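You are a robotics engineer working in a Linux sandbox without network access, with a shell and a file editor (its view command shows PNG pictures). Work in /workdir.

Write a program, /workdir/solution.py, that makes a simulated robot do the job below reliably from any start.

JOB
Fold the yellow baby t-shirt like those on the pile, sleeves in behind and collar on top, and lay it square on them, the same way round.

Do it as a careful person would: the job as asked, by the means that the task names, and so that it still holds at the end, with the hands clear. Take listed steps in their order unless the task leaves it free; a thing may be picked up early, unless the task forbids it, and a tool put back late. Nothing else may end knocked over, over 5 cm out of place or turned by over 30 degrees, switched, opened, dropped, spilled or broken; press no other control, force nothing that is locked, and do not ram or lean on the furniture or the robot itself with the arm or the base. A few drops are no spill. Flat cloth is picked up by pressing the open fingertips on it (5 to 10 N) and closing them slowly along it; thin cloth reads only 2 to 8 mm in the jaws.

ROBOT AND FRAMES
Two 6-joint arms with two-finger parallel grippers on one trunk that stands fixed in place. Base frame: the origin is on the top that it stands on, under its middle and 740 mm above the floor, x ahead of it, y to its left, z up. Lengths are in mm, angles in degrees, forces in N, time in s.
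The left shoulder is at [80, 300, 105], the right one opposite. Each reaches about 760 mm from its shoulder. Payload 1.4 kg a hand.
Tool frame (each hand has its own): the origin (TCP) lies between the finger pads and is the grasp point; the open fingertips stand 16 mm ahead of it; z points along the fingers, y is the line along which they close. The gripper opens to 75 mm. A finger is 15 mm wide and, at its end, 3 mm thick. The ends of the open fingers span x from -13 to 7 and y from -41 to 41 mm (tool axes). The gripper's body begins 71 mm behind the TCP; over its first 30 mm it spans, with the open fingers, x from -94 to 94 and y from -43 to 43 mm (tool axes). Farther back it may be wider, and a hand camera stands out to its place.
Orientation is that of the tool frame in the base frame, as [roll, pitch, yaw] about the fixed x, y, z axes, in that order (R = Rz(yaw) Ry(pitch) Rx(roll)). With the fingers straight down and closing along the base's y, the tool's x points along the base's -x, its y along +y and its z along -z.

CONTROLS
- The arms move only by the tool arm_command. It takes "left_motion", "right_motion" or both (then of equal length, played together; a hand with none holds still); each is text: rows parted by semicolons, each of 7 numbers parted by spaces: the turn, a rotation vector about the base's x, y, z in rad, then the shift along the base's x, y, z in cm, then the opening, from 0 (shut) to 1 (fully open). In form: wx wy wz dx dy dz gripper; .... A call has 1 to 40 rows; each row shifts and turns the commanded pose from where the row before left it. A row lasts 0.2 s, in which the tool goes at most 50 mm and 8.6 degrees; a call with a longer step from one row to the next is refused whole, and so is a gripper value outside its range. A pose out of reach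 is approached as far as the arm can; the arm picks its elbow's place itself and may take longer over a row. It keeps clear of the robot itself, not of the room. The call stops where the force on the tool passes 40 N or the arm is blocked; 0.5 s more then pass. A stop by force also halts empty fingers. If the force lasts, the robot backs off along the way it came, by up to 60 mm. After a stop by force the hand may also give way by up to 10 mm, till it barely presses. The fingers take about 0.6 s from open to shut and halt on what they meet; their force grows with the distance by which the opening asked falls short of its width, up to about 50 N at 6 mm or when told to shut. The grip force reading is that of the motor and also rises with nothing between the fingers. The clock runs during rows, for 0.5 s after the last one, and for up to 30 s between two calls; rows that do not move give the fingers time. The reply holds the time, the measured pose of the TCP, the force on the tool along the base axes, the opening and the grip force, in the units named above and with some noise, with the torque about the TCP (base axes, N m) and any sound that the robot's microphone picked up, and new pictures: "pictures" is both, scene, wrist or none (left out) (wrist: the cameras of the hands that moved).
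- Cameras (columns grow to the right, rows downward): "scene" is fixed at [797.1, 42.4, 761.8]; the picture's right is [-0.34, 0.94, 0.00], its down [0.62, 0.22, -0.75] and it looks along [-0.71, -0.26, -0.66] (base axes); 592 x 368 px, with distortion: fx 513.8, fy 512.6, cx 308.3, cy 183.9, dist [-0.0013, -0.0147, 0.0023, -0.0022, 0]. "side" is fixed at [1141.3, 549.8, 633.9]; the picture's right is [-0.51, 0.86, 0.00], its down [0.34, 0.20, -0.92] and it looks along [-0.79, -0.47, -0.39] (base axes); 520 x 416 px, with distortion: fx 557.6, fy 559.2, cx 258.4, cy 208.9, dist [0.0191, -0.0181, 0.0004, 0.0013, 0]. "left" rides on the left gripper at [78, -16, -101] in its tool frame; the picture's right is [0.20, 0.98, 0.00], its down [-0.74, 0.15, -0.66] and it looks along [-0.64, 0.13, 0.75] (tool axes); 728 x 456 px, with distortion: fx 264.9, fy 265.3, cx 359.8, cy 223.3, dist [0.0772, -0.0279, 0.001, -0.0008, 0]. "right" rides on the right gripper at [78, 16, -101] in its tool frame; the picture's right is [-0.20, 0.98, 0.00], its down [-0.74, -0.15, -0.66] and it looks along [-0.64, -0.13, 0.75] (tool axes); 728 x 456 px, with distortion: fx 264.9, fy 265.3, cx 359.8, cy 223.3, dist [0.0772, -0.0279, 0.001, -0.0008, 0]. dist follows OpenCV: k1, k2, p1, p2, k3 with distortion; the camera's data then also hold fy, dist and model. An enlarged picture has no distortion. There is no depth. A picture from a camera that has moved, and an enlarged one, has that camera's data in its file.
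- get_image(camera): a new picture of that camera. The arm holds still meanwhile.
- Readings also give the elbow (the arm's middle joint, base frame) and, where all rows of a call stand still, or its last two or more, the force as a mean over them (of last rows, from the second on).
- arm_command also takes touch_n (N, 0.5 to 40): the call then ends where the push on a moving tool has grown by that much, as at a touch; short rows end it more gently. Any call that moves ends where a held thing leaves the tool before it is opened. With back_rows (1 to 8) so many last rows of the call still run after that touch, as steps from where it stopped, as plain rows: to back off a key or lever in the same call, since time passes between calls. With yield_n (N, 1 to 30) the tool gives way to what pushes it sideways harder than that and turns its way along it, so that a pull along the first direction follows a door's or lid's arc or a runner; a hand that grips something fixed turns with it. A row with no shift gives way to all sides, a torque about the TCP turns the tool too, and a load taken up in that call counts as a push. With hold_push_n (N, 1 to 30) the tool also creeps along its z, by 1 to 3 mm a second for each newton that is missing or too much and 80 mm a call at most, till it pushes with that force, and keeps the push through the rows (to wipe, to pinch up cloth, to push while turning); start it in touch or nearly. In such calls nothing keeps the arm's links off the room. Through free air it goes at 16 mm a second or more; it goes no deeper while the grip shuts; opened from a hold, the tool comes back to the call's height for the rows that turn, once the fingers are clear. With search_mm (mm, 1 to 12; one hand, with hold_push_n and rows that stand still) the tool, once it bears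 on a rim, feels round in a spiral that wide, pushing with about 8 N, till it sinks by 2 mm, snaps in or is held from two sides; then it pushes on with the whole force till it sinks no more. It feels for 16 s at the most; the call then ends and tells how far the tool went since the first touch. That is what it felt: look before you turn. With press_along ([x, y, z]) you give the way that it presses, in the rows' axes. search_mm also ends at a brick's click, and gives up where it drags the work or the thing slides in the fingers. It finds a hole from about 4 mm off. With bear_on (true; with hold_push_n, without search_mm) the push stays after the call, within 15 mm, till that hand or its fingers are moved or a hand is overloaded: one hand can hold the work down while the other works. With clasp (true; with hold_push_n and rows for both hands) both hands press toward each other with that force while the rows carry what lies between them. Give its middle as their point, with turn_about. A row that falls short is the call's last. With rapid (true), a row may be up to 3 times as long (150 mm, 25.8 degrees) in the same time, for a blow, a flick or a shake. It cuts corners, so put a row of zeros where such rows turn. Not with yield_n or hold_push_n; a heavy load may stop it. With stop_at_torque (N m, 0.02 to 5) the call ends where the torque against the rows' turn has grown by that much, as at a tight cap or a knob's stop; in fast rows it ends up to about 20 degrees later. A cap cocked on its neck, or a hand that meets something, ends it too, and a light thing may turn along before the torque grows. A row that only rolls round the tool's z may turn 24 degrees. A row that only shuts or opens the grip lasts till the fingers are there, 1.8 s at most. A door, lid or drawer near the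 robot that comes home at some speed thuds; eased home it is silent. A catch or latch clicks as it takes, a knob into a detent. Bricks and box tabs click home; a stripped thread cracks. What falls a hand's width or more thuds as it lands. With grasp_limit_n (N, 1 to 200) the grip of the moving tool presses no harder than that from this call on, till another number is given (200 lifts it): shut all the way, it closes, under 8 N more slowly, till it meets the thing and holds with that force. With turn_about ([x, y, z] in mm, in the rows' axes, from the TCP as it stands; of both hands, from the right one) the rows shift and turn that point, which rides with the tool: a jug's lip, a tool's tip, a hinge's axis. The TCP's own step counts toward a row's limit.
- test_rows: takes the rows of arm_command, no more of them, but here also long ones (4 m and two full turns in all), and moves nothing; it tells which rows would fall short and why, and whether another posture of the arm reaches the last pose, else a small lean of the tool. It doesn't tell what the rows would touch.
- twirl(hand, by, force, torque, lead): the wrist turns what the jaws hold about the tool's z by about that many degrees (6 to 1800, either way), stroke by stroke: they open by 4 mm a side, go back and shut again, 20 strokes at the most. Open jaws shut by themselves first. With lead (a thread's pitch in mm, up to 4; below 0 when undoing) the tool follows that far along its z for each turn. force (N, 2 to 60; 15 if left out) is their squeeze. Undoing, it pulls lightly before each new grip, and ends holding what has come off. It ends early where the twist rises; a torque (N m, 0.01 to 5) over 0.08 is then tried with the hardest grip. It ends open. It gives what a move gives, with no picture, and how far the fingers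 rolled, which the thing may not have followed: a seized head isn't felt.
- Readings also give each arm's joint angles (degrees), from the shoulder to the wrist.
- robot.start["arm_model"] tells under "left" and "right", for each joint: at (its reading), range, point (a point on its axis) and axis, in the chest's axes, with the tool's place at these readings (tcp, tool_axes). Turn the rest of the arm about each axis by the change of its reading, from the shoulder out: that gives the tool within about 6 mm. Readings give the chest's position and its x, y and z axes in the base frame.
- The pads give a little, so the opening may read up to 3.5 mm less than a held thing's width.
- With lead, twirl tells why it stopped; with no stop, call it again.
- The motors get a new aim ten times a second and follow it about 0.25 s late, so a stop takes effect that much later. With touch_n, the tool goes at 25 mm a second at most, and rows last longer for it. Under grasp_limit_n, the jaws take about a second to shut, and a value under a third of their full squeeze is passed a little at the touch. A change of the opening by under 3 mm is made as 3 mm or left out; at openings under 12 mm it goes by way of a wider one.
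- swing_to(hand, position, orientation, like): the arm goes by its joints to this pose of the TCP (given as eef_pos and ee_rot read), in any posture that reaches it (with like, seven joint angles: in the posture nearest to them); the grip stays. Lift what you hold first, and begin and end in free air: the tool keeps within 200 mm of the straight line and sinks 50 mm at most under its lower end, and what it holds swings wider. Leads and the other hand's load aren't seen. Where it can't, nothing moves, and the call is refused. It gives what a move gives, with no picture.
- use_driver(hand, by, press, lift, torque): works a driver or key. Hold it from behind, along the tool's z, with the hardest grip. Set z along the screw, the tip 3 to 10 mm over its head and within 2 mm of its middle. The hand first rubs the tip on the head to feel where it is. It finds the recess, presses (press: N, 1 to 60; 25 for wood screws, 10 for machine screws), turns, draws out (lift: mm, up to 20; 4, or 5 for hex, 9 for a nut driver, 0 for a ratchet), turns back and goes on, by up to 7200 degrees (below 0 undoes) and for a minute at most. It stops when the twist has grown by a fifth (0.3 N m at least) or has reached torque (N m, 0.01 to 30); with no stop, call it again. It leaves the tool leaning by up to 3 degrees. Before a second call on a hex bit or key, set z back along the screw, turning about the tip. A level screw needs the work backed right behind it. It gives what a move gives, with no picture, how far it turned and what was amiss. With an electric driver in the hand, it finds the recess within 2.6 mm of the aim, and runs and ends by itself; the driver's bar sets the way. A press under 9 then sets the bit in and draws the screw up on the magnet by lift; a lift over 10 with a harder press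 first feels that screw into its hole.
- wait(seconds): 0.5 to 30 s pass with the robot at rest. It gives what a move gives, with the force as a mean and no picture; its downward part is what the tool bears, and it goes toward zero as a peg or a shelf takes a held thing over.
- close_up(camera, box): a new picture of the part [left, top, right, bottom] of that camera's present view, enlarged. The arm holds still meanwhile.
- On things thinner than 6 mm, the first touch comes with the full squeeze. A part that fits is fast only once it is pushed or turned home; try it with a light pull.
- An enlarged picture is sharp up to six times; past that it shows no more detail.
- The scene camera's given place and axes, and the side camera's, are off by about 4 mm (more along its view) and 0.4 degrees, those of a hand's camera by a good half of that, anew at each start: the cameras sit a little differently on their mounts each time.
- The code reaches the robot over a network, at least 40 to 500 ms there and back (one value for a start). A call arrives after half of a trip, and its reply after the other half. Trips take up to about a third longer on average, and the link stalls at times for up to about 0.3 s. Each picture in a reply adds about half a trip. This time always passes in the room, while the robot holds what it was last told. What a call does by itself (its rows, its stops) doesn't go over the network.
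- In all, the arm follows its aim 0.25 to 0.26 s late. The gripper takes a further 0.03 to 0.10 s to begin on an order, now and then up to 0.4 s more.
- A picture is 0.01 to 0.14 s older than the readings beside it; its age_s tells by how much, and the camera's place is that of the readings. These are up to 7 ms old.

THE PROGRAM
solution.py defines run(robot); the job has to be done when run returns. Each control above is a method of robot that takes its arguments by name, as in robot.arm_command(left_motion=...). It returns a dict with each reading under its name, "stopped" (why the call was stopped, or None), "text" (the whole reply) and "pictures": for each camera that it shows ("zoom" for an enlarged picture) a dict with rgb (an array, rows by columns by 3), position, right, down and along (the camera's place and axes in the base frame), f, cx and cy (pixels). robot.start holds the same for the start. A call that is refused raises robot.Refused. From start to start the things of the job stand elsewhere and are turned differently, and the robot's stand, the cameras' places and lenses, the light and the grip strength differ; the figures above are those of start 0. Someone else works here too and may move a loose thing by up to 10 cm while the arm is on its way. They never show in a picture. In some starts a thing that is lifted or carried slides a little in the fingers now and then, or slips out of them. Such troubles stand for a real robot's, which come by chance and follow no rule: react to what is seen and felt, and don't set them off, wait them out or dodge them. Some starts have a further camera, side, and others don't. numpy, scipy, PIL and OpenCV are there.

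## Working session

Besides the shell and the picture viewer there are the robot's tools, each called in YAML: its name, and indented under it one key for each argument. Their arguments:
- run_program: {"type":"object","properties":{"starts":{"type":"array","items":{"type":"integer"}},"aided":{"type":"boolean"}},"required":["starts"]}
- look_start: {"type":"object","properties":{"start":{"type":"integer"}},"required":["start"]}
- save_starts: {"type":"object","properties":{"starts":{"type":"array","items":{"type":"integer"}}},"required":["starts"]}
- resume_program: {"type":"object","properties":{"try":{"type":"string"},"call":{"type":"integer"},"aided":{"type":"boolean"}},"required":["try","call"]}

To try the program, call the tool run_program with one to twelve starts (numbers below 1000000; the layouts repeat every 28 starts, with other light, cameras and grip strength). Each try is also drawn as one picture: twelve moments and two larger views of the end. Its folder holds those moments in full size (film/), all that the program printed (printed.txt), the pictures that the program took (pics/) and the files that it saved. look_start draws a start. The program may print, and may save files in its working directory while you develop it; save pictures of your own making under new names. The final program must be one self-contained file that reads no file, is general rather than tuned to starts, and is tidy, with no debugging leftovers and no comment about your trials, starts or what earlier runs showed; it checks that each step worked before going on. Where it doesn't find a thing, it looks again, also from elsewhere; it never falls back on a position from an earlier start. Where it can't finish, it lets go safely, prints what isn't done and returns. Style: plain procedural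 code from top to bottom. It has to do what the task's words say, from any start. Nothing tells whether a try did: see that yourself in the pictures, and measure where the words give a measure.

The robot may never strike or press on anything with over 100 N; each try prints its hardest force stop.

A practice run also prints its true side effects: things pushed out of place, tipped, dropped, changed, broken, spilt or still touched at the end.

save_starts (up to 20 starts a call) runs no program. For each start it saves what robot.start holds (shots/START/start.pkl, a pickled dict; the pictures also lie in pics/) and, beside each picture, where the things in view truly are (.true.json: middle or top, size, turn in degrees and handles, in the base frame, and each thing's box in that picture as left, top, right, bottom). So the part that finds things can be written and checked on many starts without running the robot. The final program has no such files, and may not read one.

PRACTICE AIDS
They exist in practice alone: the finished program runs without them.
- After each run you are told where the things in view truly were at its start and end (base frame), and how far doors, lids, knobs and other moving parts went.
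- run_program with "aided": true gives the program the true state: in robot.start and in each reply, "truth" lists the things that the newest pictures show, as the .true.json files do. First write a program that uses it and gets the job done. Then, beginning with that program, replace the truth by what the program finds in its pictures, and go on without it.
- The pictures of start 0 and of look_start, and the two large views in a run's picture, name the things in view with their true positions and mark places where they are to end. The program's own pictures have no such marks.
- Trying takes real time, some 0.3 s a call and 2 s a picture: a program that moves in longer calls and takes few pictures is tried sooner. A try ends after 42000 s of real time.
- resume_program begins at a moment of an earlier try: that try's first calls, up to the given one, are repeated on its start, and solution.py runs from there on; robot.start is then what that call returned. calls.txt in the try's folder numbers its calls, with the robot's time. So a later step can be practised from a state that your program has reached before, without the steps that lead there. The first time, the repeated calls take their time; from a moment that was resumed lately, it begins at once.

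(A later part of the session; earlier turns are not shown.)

```bash
cd /workdir; ls; cat build.sh; wc -l src/*.py
```

```text
__pycache__
build.sh
old
pics
runs
shots
solution.py
src
start0
tools
view
#!/bin/bash
# build.sh part... : solution.py = library + parts
cd /workdir; (cd src; cat kin.py mot.py vis.py top.py fit.py act.py fold.py dbg.py "$@") > solution.py
  229 src/act.py
   51 src/dbg.py
    8 src/e23.py
    9 src/e24.py
   13 src/e25.py
   54 src/e26.py
   44 src/e26lib.py
   36 src/e27.py
   39 src/e28.py
   17 src/e29.py
   39 src/e30.py
   16 src/e31.py
  147 src/fit.py
  424 src/fold.py
  183 src/kin.py
   18 src/main0.py
    5 src/mk.py
  138 src/mot.py
    1 src/off6.py
    6 src/res.py
   96 src/top.py
  133 src/vis.py
 1706 total
```

```bash
cd /workdir; cat src/fold.py
```

```text
# ---------------------------------------------------------------- looking

MOST_STEPS = 150
SURVEY = {"left": np.array([-27.0, 7.0, 33.0, 88.0, -30.0, -105.0]),
          "right": np.array([-6.0, -9.0, 63.0, 88.0, 52.0, 88.0])}
ASIDE = {"left": np.array([27.0, -32.0, 73.0, 92.0, -24.0, -105.0]),
         "right": np.array([-40.0, -18.0, 72.0, 90.0, -27.0, -105.0])}
OUTWARD = {"left": np.array([50.0, -23.0, 74.0, 92.0, -24.0, -63.0]),
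           "right": np.array([-69.0, -23.0, 74.0, 92.0, 24.0, 63.0])}


def find_table():
    """Notes the table's grey in each hand's camera, and how far ahead it ends."""
    cameras = views_from(SURVEY)
    state["edge"] = min(map(table_edge, cameras))
    state["farthest"] += 150.0 * (state["edge"] < FARTHEST)
    state["grey"] = {camera["hand"]: camera["grey"] for camera in cameras}
    say("EDGE", list(map(table_edge, cameras)))


def find_things(height=8.0):
    """Notes where the pile and the basket stand; gives the cameras that have looked, and the shirt's cells."""
    state["steps"] += 1
    if state["steps"] > MOST_STEPS:
        raise Failed("the t-shirt has not come out neatly folded on the pile, after many tries")
    for further in ([], [PARKED], [OUTWARD]):
        cameras, found = [], []
        for postures in (*further, ASIDE, SURVEY):
            views = views_from(postures) + ([look("scene")] if postures is PARKED else [])
            found += [(length(pile[0][0] - view["position"][:2]), pile) for view, pile in zip(views, map(pile_in, views)) if pile]
            cameras = views + cameras
        if found:
            state["pile"], state["pile size"] = min(found, key=lambda sight: sight[0])[1]
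            say("  pile", state["pile"][0], heading(state["pile"][1][0]), state["pile size"])
        mask = shirt_mask(cameras, height)
        keep_cameras(cameras)
        if "pile" in state and mask.sum() > 6000:
            pile = box(state["pile"], *np.outer(state["pile size"] - 30.0, (-0.5, 0.5)))
            state["clear"] = np.minimum(distance_to(pile) - 15.0, distance_to(np.any(list(map(basket_cells, cameras[2:4])), 0))).clip(0.0)
            return cameras, mask
    raise Failed("the yellow t-shirt is not to be seen" if "pile" in state else "the pile of folded shirts is not to be seen")


def lane(half):
    """The y about which something of this half width lies clear of pile and basket, and in reach of both hands."""
    taken = points_of(state["clear"] < 1.0)[:, 1]
    return np.clip(np.min(taken[taken > 0.0], initial=300.0) - 25.0 - half, -140.0, -50.0)


# ---------------------------------------------------------------- spreading the shirt out

def laying(spots, inwards, wide, apart, hang, end, line, run, **grip):
    """Lifts the shirt till it hangs, turns the spots' line, and draws it down over the length run to the frame end."""
    middle = np.mean(spots, 0)
    turn = wrap(line - heading(spots[0] - spots[-1])) * (len(spots) - 1)
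    hub = out_of(end, (np.clip(into(end, middle)[0], 130.0, 200.0), 0.0))
    close, low = length(spots[0] - spots[-1]), min(hang, run - 20.0)
    way = [(0.85 * middle + 0.15 * hub, 80.0, 0.0, close, 0.0), ((middle + hub) / 2, 0.85 * hang, 0.4, close, 0.0),
           (hub, hang + 30.0, 1.0, close, 0.0), (hub, hang + 30.0, 1.0, wide, 0.0)]
    way += [(out_of(end, (u, 0.0)), z, 1.0, apart, tilt) for u, z, tilt in (
        (run, hang + 15.0, 0.0), (0.75 * run, low - 40.0, 0.0), (40.0, 25.0, 10.0), (0.0, 14.0, 15.0))]
    return action(spots, inwards, [[stop(xy + gap / 2 * toward(heading(spot - middle) + share * turn), z, share * turn, tilt * end[1][0])
                                    for xy, z, share, gap, tilt in way] for spot in spots], BRUSH_OFF, **grip)


def aside():
    """Where a lay across the table ends, clear of the pile."""
    return frame_at((min(state["edge"] - 135.0, 310.0), lane(0.0) + 50.0), -90.0)


def spreadings(corners, edge, run, apart=None):
    """Ways to lay the shirt across the table by one corner, or toward the robot by two that are held that far apart."""
    spots, inwards = [point + (26.0 if edge else 14.0) * inward for point, inward, _ in corners], [inward for _, inward, _ in corners]
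    if len(corners) == 1:
        ways = [(0.0, 0.0, 385.0, aside(), 0.0, run)]
    else:
        wide, spans = (apart, (apart, 0.88 * apart, 0.75 * apart)) if apart else (410.0, (330.0,))
        lines = sorted((90.0, -90.0), key=lambda line: abs(wrap(line - heading(spots[0] - spots[1]))))
        ways = [(wide, gap, 250.0 if wide > 300.0 else 290.0, frame_at((x, lane(gap / 2 + 40.0)), 0.0), line, 520.0 - x)
                for gap in spans for x in (190.0, 205.0, 230.0) for line in lines]
    return (laying(spots, inwards, *way, slack=45.0 if edge else 90.0, thick=28.0, edge=edge) for way in ways)


def lay(plan, mask, layings):
    """Lays the shirt by the plan. Two hands first draw it taut and go on by the layings for that span, which is returned."""
    span, pair = 0.0, len(plan["jobs"]) == 2
    if not grab(plan, mask):
        return span
    if pair and carry(plan, 0, 3):
        move(paths_of(plan, stops_of(plan, 3, 4)), speed=8.0, touch_n=6.0)
        left, right = (p + axes @ FINGERTIPS for p, axes in map(pose, HANDS))
        span = length(left - right)
        say("  span", round(span))
        plan = replanned(plan, layings(0.96 * span)) or plan
    finish(plan, 4 * pair)
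    state["held"] = [job["end"] for job in plan["jobs"].values()]
    return span


def spread(mask):
    """Opens the shirt out: by two corners if they lie far apart, else by the one that hung lowest the last time."""
    middle = points_of(mask)[distance_to(~mask)[mask].argmax()]
    held = state["held"] or [middle]
    corners = corners_of(mask & box(frame_at((0, 0), 0), (0, state["edge"]), (-900, 900)))
    corners = [corner for corner in corners if state["clear"][cell(corner[0])] > 15.0 and not floor_at(middle)]

    def farthest_from(places):
        return sorted(corners, key=lambda corner: 0.8 * max(corner[2], 70.0) - length(corner[0] - places).min())

    least = 240.0 if mask.sum() > 50000 else state["least"]
    pairs = [(first, second) for first in farthest_from(held)[:2] for second in farthest_from([first[0]])
             if length(first[0] - held).min() > 70.0 and length(first[0] - second[0]) > least]
    choices = itertools.product((430.0, 250.0), pairs + list(zip(farthest_from(held))), (True, False))
    for run, chosen, edge in (*choices, (250.0, [(middle, toward(0.0), 180.0)], False)):
        plan = first_plan(spreadings(chosen, edge, run))
        if plan:
            break
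    else:
        raise Failed("the shirt is out of reach")
    say("SPREAD", [(c[0].round(), round(c[2])) for c in chosen], round(length(chosen[0][0] - chosen[-1][0])), edge, run)
    state["least"] = min(state["least"] - 20.0, 335.0) if len(chosen) == 1 else np.inf
    state["held"] = [point for point, _, _ in chosen]
    if lay(plan, mask, partial(spreadings, chosen, edge, run)) > 320.0:
        state["least"] = 200.0


def folding_place(sleeve):
    """Where the hem is to lie for the shirt to be on the table, with this much room for its left sleeve, and near the robot's middle."""
    x = np.clip(state["edge"] - 315.0, 120.0, 170.0)
    outline = [(u, min(sleeve, HALF_WIDTH + 25.0)) for u in (0.0, 60.0, 120.0)] + [(u, sleeve) for u in (200.0, 250.0, 300.0)]
    free = [y for y in range(-170, -19, 5) if state["clear"][cell(np.add(outline, (x, y)))].min() > 15.0]
    return frame_at((x, max(free, default=-170.0)), 0.0)


def hem_layings(spots, hem, end, runs, apart=None):
    """Ways to lay the shirt by the corners of its hem, held that far apart, to the frame end."""
    return (laying(spots, [hem[1][0]] * 2, apart or 220.0, apart or 204.0, 303.0, end, heading(end[1][1]), run, slack=45.0) for run in runs)


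def lay_by_hem(mask, hem, face_up):
    """Lays the shirt face down at the folding place or, where that needs too great a turn, part of the way round.

    Tells whether it was laid at the folding place.
    """
    spots = []
    for side in SIDES[::-1] if face_up else SIDES:
        v = side * (edge_at(mask, hem, 24.0, side) - 24.0)
        spots.append(out_of(hem, (extent(mask, hem, 0, v)[0] + 22.0, v)))
    x, y = folding_place(200.0)[0]
    direct = partial(hem_layings, spots, hem, frame_at((max(x + 25.0, 158.0), np.clip(y, -145.0, -45.0)), 0.0), (368.0, 340.0))
    for layings in (direct, partial(hem_layings, spots, hem, aside(), (340.0, 290.0, 240.0, 190.0))):
        plan = first_plan(layings())
        if plan:
            say("HEM", hem[0], round(heading(hem[1][0])), "up" * int(face_up), "direct" if layings is direct else "turn", round(length(spots[0] - spots[1])))
            lay(plan, mask, layings)
            return layings is direct
    spread(mask)
    return False


def flat_frame(mask, hem):
    """The frame of the shirt if it lies flat with its sleeves out and its collar ahead, else None."""
    rows = np.array([30.0, 70.0, 110.0, 150.0])
    edges = np.array([extent(mask, hem, 1, u) for u in rows])
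    slope, start = np.polyfit(rows, edges.mean(1), 1)
    frame = frame_at(out_of(hem, (0.0, start + 30.0 * slope)), heading(hem[1][0]) + np.degrees(slope) / 2)
    ends = [out_of(frame, (extent(mask, frame, 0, v)[1], v)) for v in (-85.0, -42.0, 0.0, 42.0, 85.0)]
    short = [(u - into(frame, end)[0]) * (end[0] < state["edge"] - 12.0) for u, end in zip((304, 325, 315, 325, 304), ends)]
    sleeves = [(side * into(frame, points_of(mask))[:, 1]).max() for side in SIDES]
    say("  flat?", frame[0], round(heading(frame[1][0])), "widths", np.ptp(edges, axis=1), "short", np.array(short), "sleeves", np.array(sleeves))
    flat = np.ptp(edges, axis=1).min() > 2 * HALF_WIDTH - 12.0 and max(short) < 22.0 and min(sleeves) > 144.0
    return frame if flat and abs(heading(frame[1][0])) < 30.0 else None


def flatten():
    """Works on the shirt till it lies flat and face down; gives its cells and its frame."""
    lays_left, state["held"] = 0, []
    for step in itertools.count():
        cameras, mask = find_things()
        hem = hem_in(mask, state["held"])
        face_up = hem and is_face_up(cameras, mask, hem)
        frame = hem and not face_up and flat_frame(mask, hem)
        if frame and step:
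            return mask, frame
        if hem and lays_left > 0:
            lays_left -= 1 + 2 * lay_by_hem(mask, hem, face_up)
        else:
            spread(mask)
            lays_left = 7


# ---------------------------------------------------------------- folding and stacking

PACKET = np.array([173.0, 150.0])  # the length and width to which the shirt is folded
STACKED = np.array([180.0, 162.0])  # and those that it then takes, like the shirts of the pile
ROWS = {"body": np.array([20.0, 60.0, 100.0]), "sleeve": np.array([150.0, 195.0, 240.0, 280.0])}


def edges_of(mask, frame, side, parts=ROWS):
    return np.array([edge_at(mask, frame, u, side) for part in parts for u in ROWS[part]])


def followed(before, frame, side):
    """The shirt's cells and frame after a step that has left its hem and this side's edge as they were."""
    after, rows = find_things(9.0)[1], np.linspace(30.0, 170.0, 6)
    now = frame[0] + points_of(after).mean(0) - points_of(before).mean(0), frame[1]
    for _ in range(3):
        ahead = np.percentile(into(now, points_of(after))[:, 0], 2) - np.percentile(into(frame, points_of(before))[:, 0], 2)
        slope, start = np.polyfit(rows, [side * (edge_at(after, now, u + ahead, side) - edge_at(before, frame, u, side)) for u in rows], 1)
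        now = frame_at(out_of(now, (ahead, start)), heading(now[1][0]) + np.degrees(slope))
    say("  edges", now[0], round(heading(now[1][0]), 1), edges_of(after, now, 1.0), edges_of(after, now, -1.0))
    return after, now


def placed(mask, frame, sleeve):
    """Slides the shirt by its leading edge to the folding place, unless it lies near enough; gives its cells and frame."""
    for attempt in range(2):
        place = folding_place(sleeve)
        (x, y), turn = frame[0] - place[0], heading(frame[1][0])
        if max(frame[0][0] - 125.0, x + 8.0) > 0.0 and x < 15.0 and min(-50.0 - place[0][1], -20.0) < y < 12.0 and abs(turn) < 7.0:
            break
        y += 3.0 * turn
        grips = itertools.product((55.0, 235.0), [-np.sign(y)]) if abs(y) > abs(x) else itertools.product([25.0 if x > 0 else 250.0], SIDES)
        spots = [(u, side * min(edge_at(mask, frame, u, side) - 20.0, HALF_WIDTH + 15.0)) for u, side in grips]
        say("SLIDE", place[0], np.array(spots).ravel())
        slide(mask, out_of(frame, spots), out_of(place, spots))
        mask, frame = followed(mask, frame, -1.0)
    return mask, frame


def side_folds(mask, frame, side, parts, pull=0.0):
    """Ways to turn these parts of one side onto the back, the sleeve farther by pull."""
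    rows, out = np.arange(172.0, 300.0, 8.0), side * frame[1][1]
    edges = np.array([edge_at(mask, frame, u, side) for u in rows])
    cuff = min(np.average(rows, weights=np.maximum(edges - edges.max() + 30.0, 0.0)) + 14.0, 256.0)
    for low, opening in itertools.product((32.0, 52.0), (40.0, 30.0)):
        near, far = edge_at(mask, frame, low, side) - 16.0, edge_at(mask, frame, cuff, side) - 20.0
        inner, end = 54.0 - 3.0 * side, 202.0 - pull - far
        arches = {"body": (low, near, 0.1, [(near - 10, 20, 5), (near - 20, 30, 20), ((near - 20 + inner) / 2, 33, 35),
                                          (inner - 2, 30, 42), (inner - 3, 23, 48), (inner, 16, 50)]),
                  "sleeve": (cuff, far, 0.09, [(far - 12, 22, 0), (far - 24, 34, 0), ((far - 24 + end) / 2, 32 + 0.15 * (far - end), 0),
                                               (end, 38, 10), (end - 4, 30, 25), (end - 2, 22, 35)])}
        spots, ways = [], []
        for u, start, slant, arch in map(arches.get, parts):
            spots.append(out_of(frame, (u, side * start)))
            ways.append([stop(out_of(frame, (u + slant * (v - start), side * v)), z, 0.0, tilt * out) for v, z, tilt in arch])
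        yield action(spots, [-out, -out], ways, SIDE_OFF, opening, slack=30.0)


def crease_seen(hand, frame, side):
    """How far from the shirt's middle the hand that holds a sleeve sees the shoulder's crease."""
    camera = look(hand)
    cloth, seen = cloth_in(camera, 22.0)
    edges = {u: edge_at(largest(cloth), frame, u, side) for u in (195.0, 220.0, 245.0, 270.0) if cloth.any()}
    keep_views("held", [camera], frame=frame, side=side)
    say("  held", np.array(list(edges.values())), [int(seen[cell(out_of(frame, (u, side * (v + 5.0))))]) for u, v in edges.items()])
    return np.mean([v for u, v in edges.items() if v > 55.0 and seen[cell(out_of(frame, (u, side * (v + 5.0))))]] or 0.0)


def fold_side(mask, frame, side, parts):
    """Turns these parts of one side onto the back, drawing the sleeve on till the shoulder is seen to be narrow enough."""
    folds = partial(side_folds, mask, frame, side)
    plan = first_plan(folds(parts), 90.0, [HANDS[::-int(side)][-len(parts):]]) or first_plan(folds(parts), 90.0)
    if not plan:
        parts = parts[-1:]
        plan = first_plan(folds(parts))
    say("SIDE", side, plan and [(h, parts[j["number"]]) for h, j in plan["jobs"].items()])
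    if not plan or not grab(plan, mask):
        return
    hand, pull = max(plan["jobs"], key=lambda hand: plan["jobs"][hand]["number"]), 0.0
    for attempt in range(2 if carry(plan, 0, 4) and "sleeve" in parts else 0):
        excess = crease_seen(hand, frame, side) - PACKET[1] / 2 + 3.0
        if excess < 4.0:
            break
        pull += min(1.5 * excess, 25.0)
        plan = replanned(plan, folds(parts, pull)) or plan
        move(paths_of(plan, stops_of(plan, 3, 4)))
    finish(plan, 4)


def half_folds(mask, frame):
    """Ways to turn the hem of the narrowed shirt over onto its shoulders."""
    hem, chest = extent(mask, frame, 1, 28.0), extent(mask, frame, 1, 250.0)
    collar = np.clip(into(frame, points_of(mask))[:, 0].max(), SHIRT_LENGTH - 15.0, SHIRT_LENGTH + 3.0)
    for inset in (24.0, 17.0, 11.0):
        spots, ways = [], []
        for v, drift in zip(hem + [inset, -inset], (chest - hem).mean() + np.array([-5.0, 5.0])):
            start = extent(mask, frame, 0, v)[0] + 21.0
            end = 2 * (collar - PACKET[0]) - 22.0 - start
            spots.append(out_of(frame, (start, v)))
            arch = [(0.02, 0.2, 0.0), (0.14, 0.4, 0.0), (0.5, 0.47, 5.0), (0.78, 0.39, 15.0), (0.94, 0.26, 25.0), (1.0, 0.14, 35.0)]
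            ways.append([stop(out_of(frame, (start + share * (end - start), v + min(2 * share, 1.0) * drift)),
                              rise * (end - start), 0.0, -tilt * frame[1][0]) for share, rise, tilt in arch])
        yield action(spots, [frame[1][0]] * 2, ways, LIFT_OFF, opening=44.0, slack=35.0, thick=18.0)


def fold(mask, frame):
    """Folds the flat shirt into a packet that lies face down; gives its cells and frame, or None if a fold went wrong."""
    for side in SIDES:
        for attempt in range(3):
            parts = [part for part, most in (("body", 100.0), ("sleeve", 128.0)) if edges_of(mask, frame, side, [part]).max() > most]
            if not parts:
                break
            if len(parts) == 2:
                mask, frame = placed(mask, frame, edges_of(mask, frame, 1.0).max() + 35.0 * (side > 0))
            fold_side(mask, frame, side, parts)
            mask, frame = followed(mask, frame, -side)
        if np.abs(edges_of(mask, frame, side) - PACKET[1] / 2).max() > 22.0:
            return None
    for attempt in range(3):
        slope, start = np.polyfit(np.concatenate(list(ROWS.values())), (edges_of(mask, frame, 1.0) - edges_of(mask, frame, -1.0)) / 2, 1)
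        frame = frame_at(out_of(frame, (0.0, start)), heading(frame[1][0]) + np.degrees(slope))
        plan = first_plan(half_folds(mask, frame))
        say("HALF", into(frame, points_of(mask))[:, 0].max())
        if plan and grab(plan, mask):
            finish(plan)
            return find_things(18.0)[1], frame
        mask, frame = followed(mask, frame, 1.0)
    return None


def packet_in(mask, way):
    """The frame in the middle of a packet's closed end that points about this way, its length and width, and how well it fills them."""
    middle, _, turn = cv2.minAreaRect(points_of(mask).astype(np.float32))
    frame = frame_at(middle, turn + 90.0 * np.round(wrap(way - turn) / 90.0))
    frame = fitted_box(2.0 * mask - 1.0, np.sqrt(12.0) * into(frame, points_of(mask)).std(0), frame)
    size = np.ptp(np.percentile(into(frame, points_of(mask)), [0.2, 99.8], axis=0), axis=0)
    return (out_of(frame, (extent(mask, frame, 0, 0.0)[0], 0.0)), frame[1]), size, mask.sum() / size.prod()


def turnings(mask, packet, long, goal, over):
    """Ways to lift a packet by the corners of its closed end and to lay it, turned over or not, with its collar ahead in goal.

    From the third stop to the sixth the hands swing the collar ahead, so that it lands face up.
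    """
    turn = wrap(heading(goal[1][0]) - heading(packet[1][0]) + 180.0 * over)
    corners = extent(mask, packet, 1, 35.0) + [24.0, -24.0]
    spots = out_of(packet, [(extent(mask, packet, 0, v)[0] + 32.0, v) for v in corners])
    floor, end = floor_at(goal[0]), 46.0 - long / 2
    for hover in np.arange(120.0 if floor else 165.0, 20.0, -15.0):
        way = [(out_of(packet, (u, corners.mean())), floor_at(spots[0]) + z, 0.0, 0.0) for u, z in ((35.0, 100.0), (60.0, long + 20.0))]
        way += [(out_of(goal, (a, 0.0)), floor + z, turn, tilt) for a, z, tilt in (
            (hover - 160.0, long + 20.0, 0.0), (hover - 40.0, long + 20.0, 1.0), (hover - 22.0, long - 22.0, 1.0), (hover, 118.0, 10.0),
            (hover + 12.0, 92.0, 15.0), (0.65 * hover + 0.35 * end, 88.0, 25.0), (0.2 * hover + 0.8 * end, 62.0, 30.0), (end, 24.0, 40.0))]
        ways = [[stop(xy + v * toward(heading(packet[1][1]) + turned), z, turned, tilt * goal[1][0]) for xy, z, turned, tilt in way]
                for v in corners - corners.mean() + [-4.0, 4.0]]
        yield action(spots, [packet[1][0]] * 2, ways, SLIP_OFF, opening=56.0, slack=8.0, thick=30.0)


def haulings(packet, long, goal):
    """Ways for one hand to draw a packet by its closed end, like a trailer, round a bow and then straight up onto the pile."""
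    shares, tongue = np.linspace(0.0, 1.0, 13), 100.0
    for straight in (230.0, 200.0, 170.0):
        tails = [out_of(packet, (32.0 + tongue, 0.0)), out_of(goal, (straight, 0.0))]
        bow = CubicHermiteSpline([0.0, 1.0], tails, -length(tails[1] - tails[0]) * np.array([packet[1][0], goal[1][0]]))
        places = bow(shares) + tongue * unit(bow(shares, 1))
        turns = np.unwrap(wrap(heading(-bow(shares, 1)) - heading(packet[1][0])), period=360.0)
        heights = np.interp(length(places - goal[0]), (170.0, 260.0), (PILE_HEIGHT + 45.0, 35.0))
        way = [*map(stop, places, heights, turns)] + [stop(out_of(goal, (a - long / 2, 0.0)), PILE_HEIGHT + z, turns[-1], tilt * goal[1][0])
                                                      for a, z, tilt in ((85.0, 42.0, 15.0), (41.0, 26.0, 30.0))]
        yield action(places[:1], [packet[1][0]], [way], SLIP_OFF, opening=56.0, slack=8.0, thick=30.0)


def pile_has_moved():
    """Looks at what shows of the pile, and notes its new place if that differs."""
    views = [pile_cells(look(name)) for name in ("scene", *HANDS)]
    votes = sum(weight * (2.0 * found - seen) for weight, (found, seen) in zip((0.3, 1.0, 1.0), views))
    pile = fitted_box(votes, state["pile size"], state["pile"], 15.0)
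    say("  pile now", pile[0], heading(pile[1][0]), [int(found.sum()) for found, _ in views])
    moved = length(pile[0] - state["pile"][0]) > 15.0
    if moved:
        state["pile"] = pile
    return moved


def untidiness(cameras, mask, packet, size, fill):
    """The worst fault of the shirt on the pile, as a share of what may be allowed."""
    pile = out_of(state["pile"], (5.0, 0.0)), state["pile"][1]
    collar, clear = collar_in(cameras, mask, PILE_HEIGHT + 25.0, heading(pile[1][0]) + np.array([-15.0, 0.0, 15.0]))
    beyond = np.percentile(into(pile, points_of(mask)), [0.2, 99.8], axis=0) * [[-1.0], [1.0]] - STACKED / 2
    faults = [beyond.max() / 14.0, -beyond.min() / 24.0, np.abs(beyond.sum(0)).max() / 24.0, (1.0 - fill) / 0.2,
              abs(wrap(heading(packet[1][0]) - heading(pile[1][0]))) / 12.0, CLEAR_COLLAR / max(clear, 0.1),
              abs(into(packet, out_of(collar, (-35.0, 0.0)))[1]) / 24.0]
    say("RESULT", beyond.T.ravel(), "faults", np.array(faults) * 100)
    keep(None, mask)
    zoom(at(points_of(mask).mean(0), 50), 200)
    return max(faults)


def stack(mask, frame):
    """Brings the packet, which lies face down, onto the pile; tells whether it ends there neat and square, with its collar on top."""
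    packet, size, fill = packet_in(mask, heading(frame[1][0]))
    long, face_down = max(size[0], SHIRT_LENGTH - 4.0 - into(frame, packet[0])[0]), True
    for attempt in range(4):
        say("PACKET", packet[0], heading(packet[1][0]), size, long, fill)
        if fill < 0.78 or (np.abs(size - (PACKET + STACKED) / 2) > (35.0, 28.0)).any():
            return False
        plan = direct = first_plan(turnings(mask, packet, long, state["pile"], face_down))
        if not plan and face_down:
            plan = first_plan(turnings(mask, packet, long, frame_at((310.0, lane(110.0)), 165.0), True))
        elif not plan:
            plan = first_plan(haulings(packet, size[0], state["pile"]))
        if not plan:
            say("NO STACK PLAN")
            return False
        way, place = heading(packet[1][0]), packet[0]
        if grab(plan, mask):
            if carry(plan, 0, 3, rest=2) and direct and pile_has_moved():
                plan = replanned(plan, turnings(mask, packet, long, state["pile"], face_down)) or plan
                move(paths_of(plan, stops_of(plan, 2, 3)[-1:]), rest=3)
            carry(plan, 3, 6, speed=140.0 if len(plan["jobs"]) == 2 else 48.0)
            finish(plan, 6)
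            job = next(iter(plan["jobs"].values()))
            way, place, face_down = way + job["stops"][-1, 3] + 180.0 * face_down, job["end"], False
        floor = floor_at(place + 50.0 * toward(way))
        cameras, mask = find_things(floor + 18.0)
        packet, size, fill = packet_in(mask, way)
        if not face_down:
            long = max(size[0] - 10.0, long - 10.0)
            if untidiness(cameras, mask, packet, size, fill) < min(0.85 + state["steps"] / 300.0, 1.0):
                return True
    return False
```

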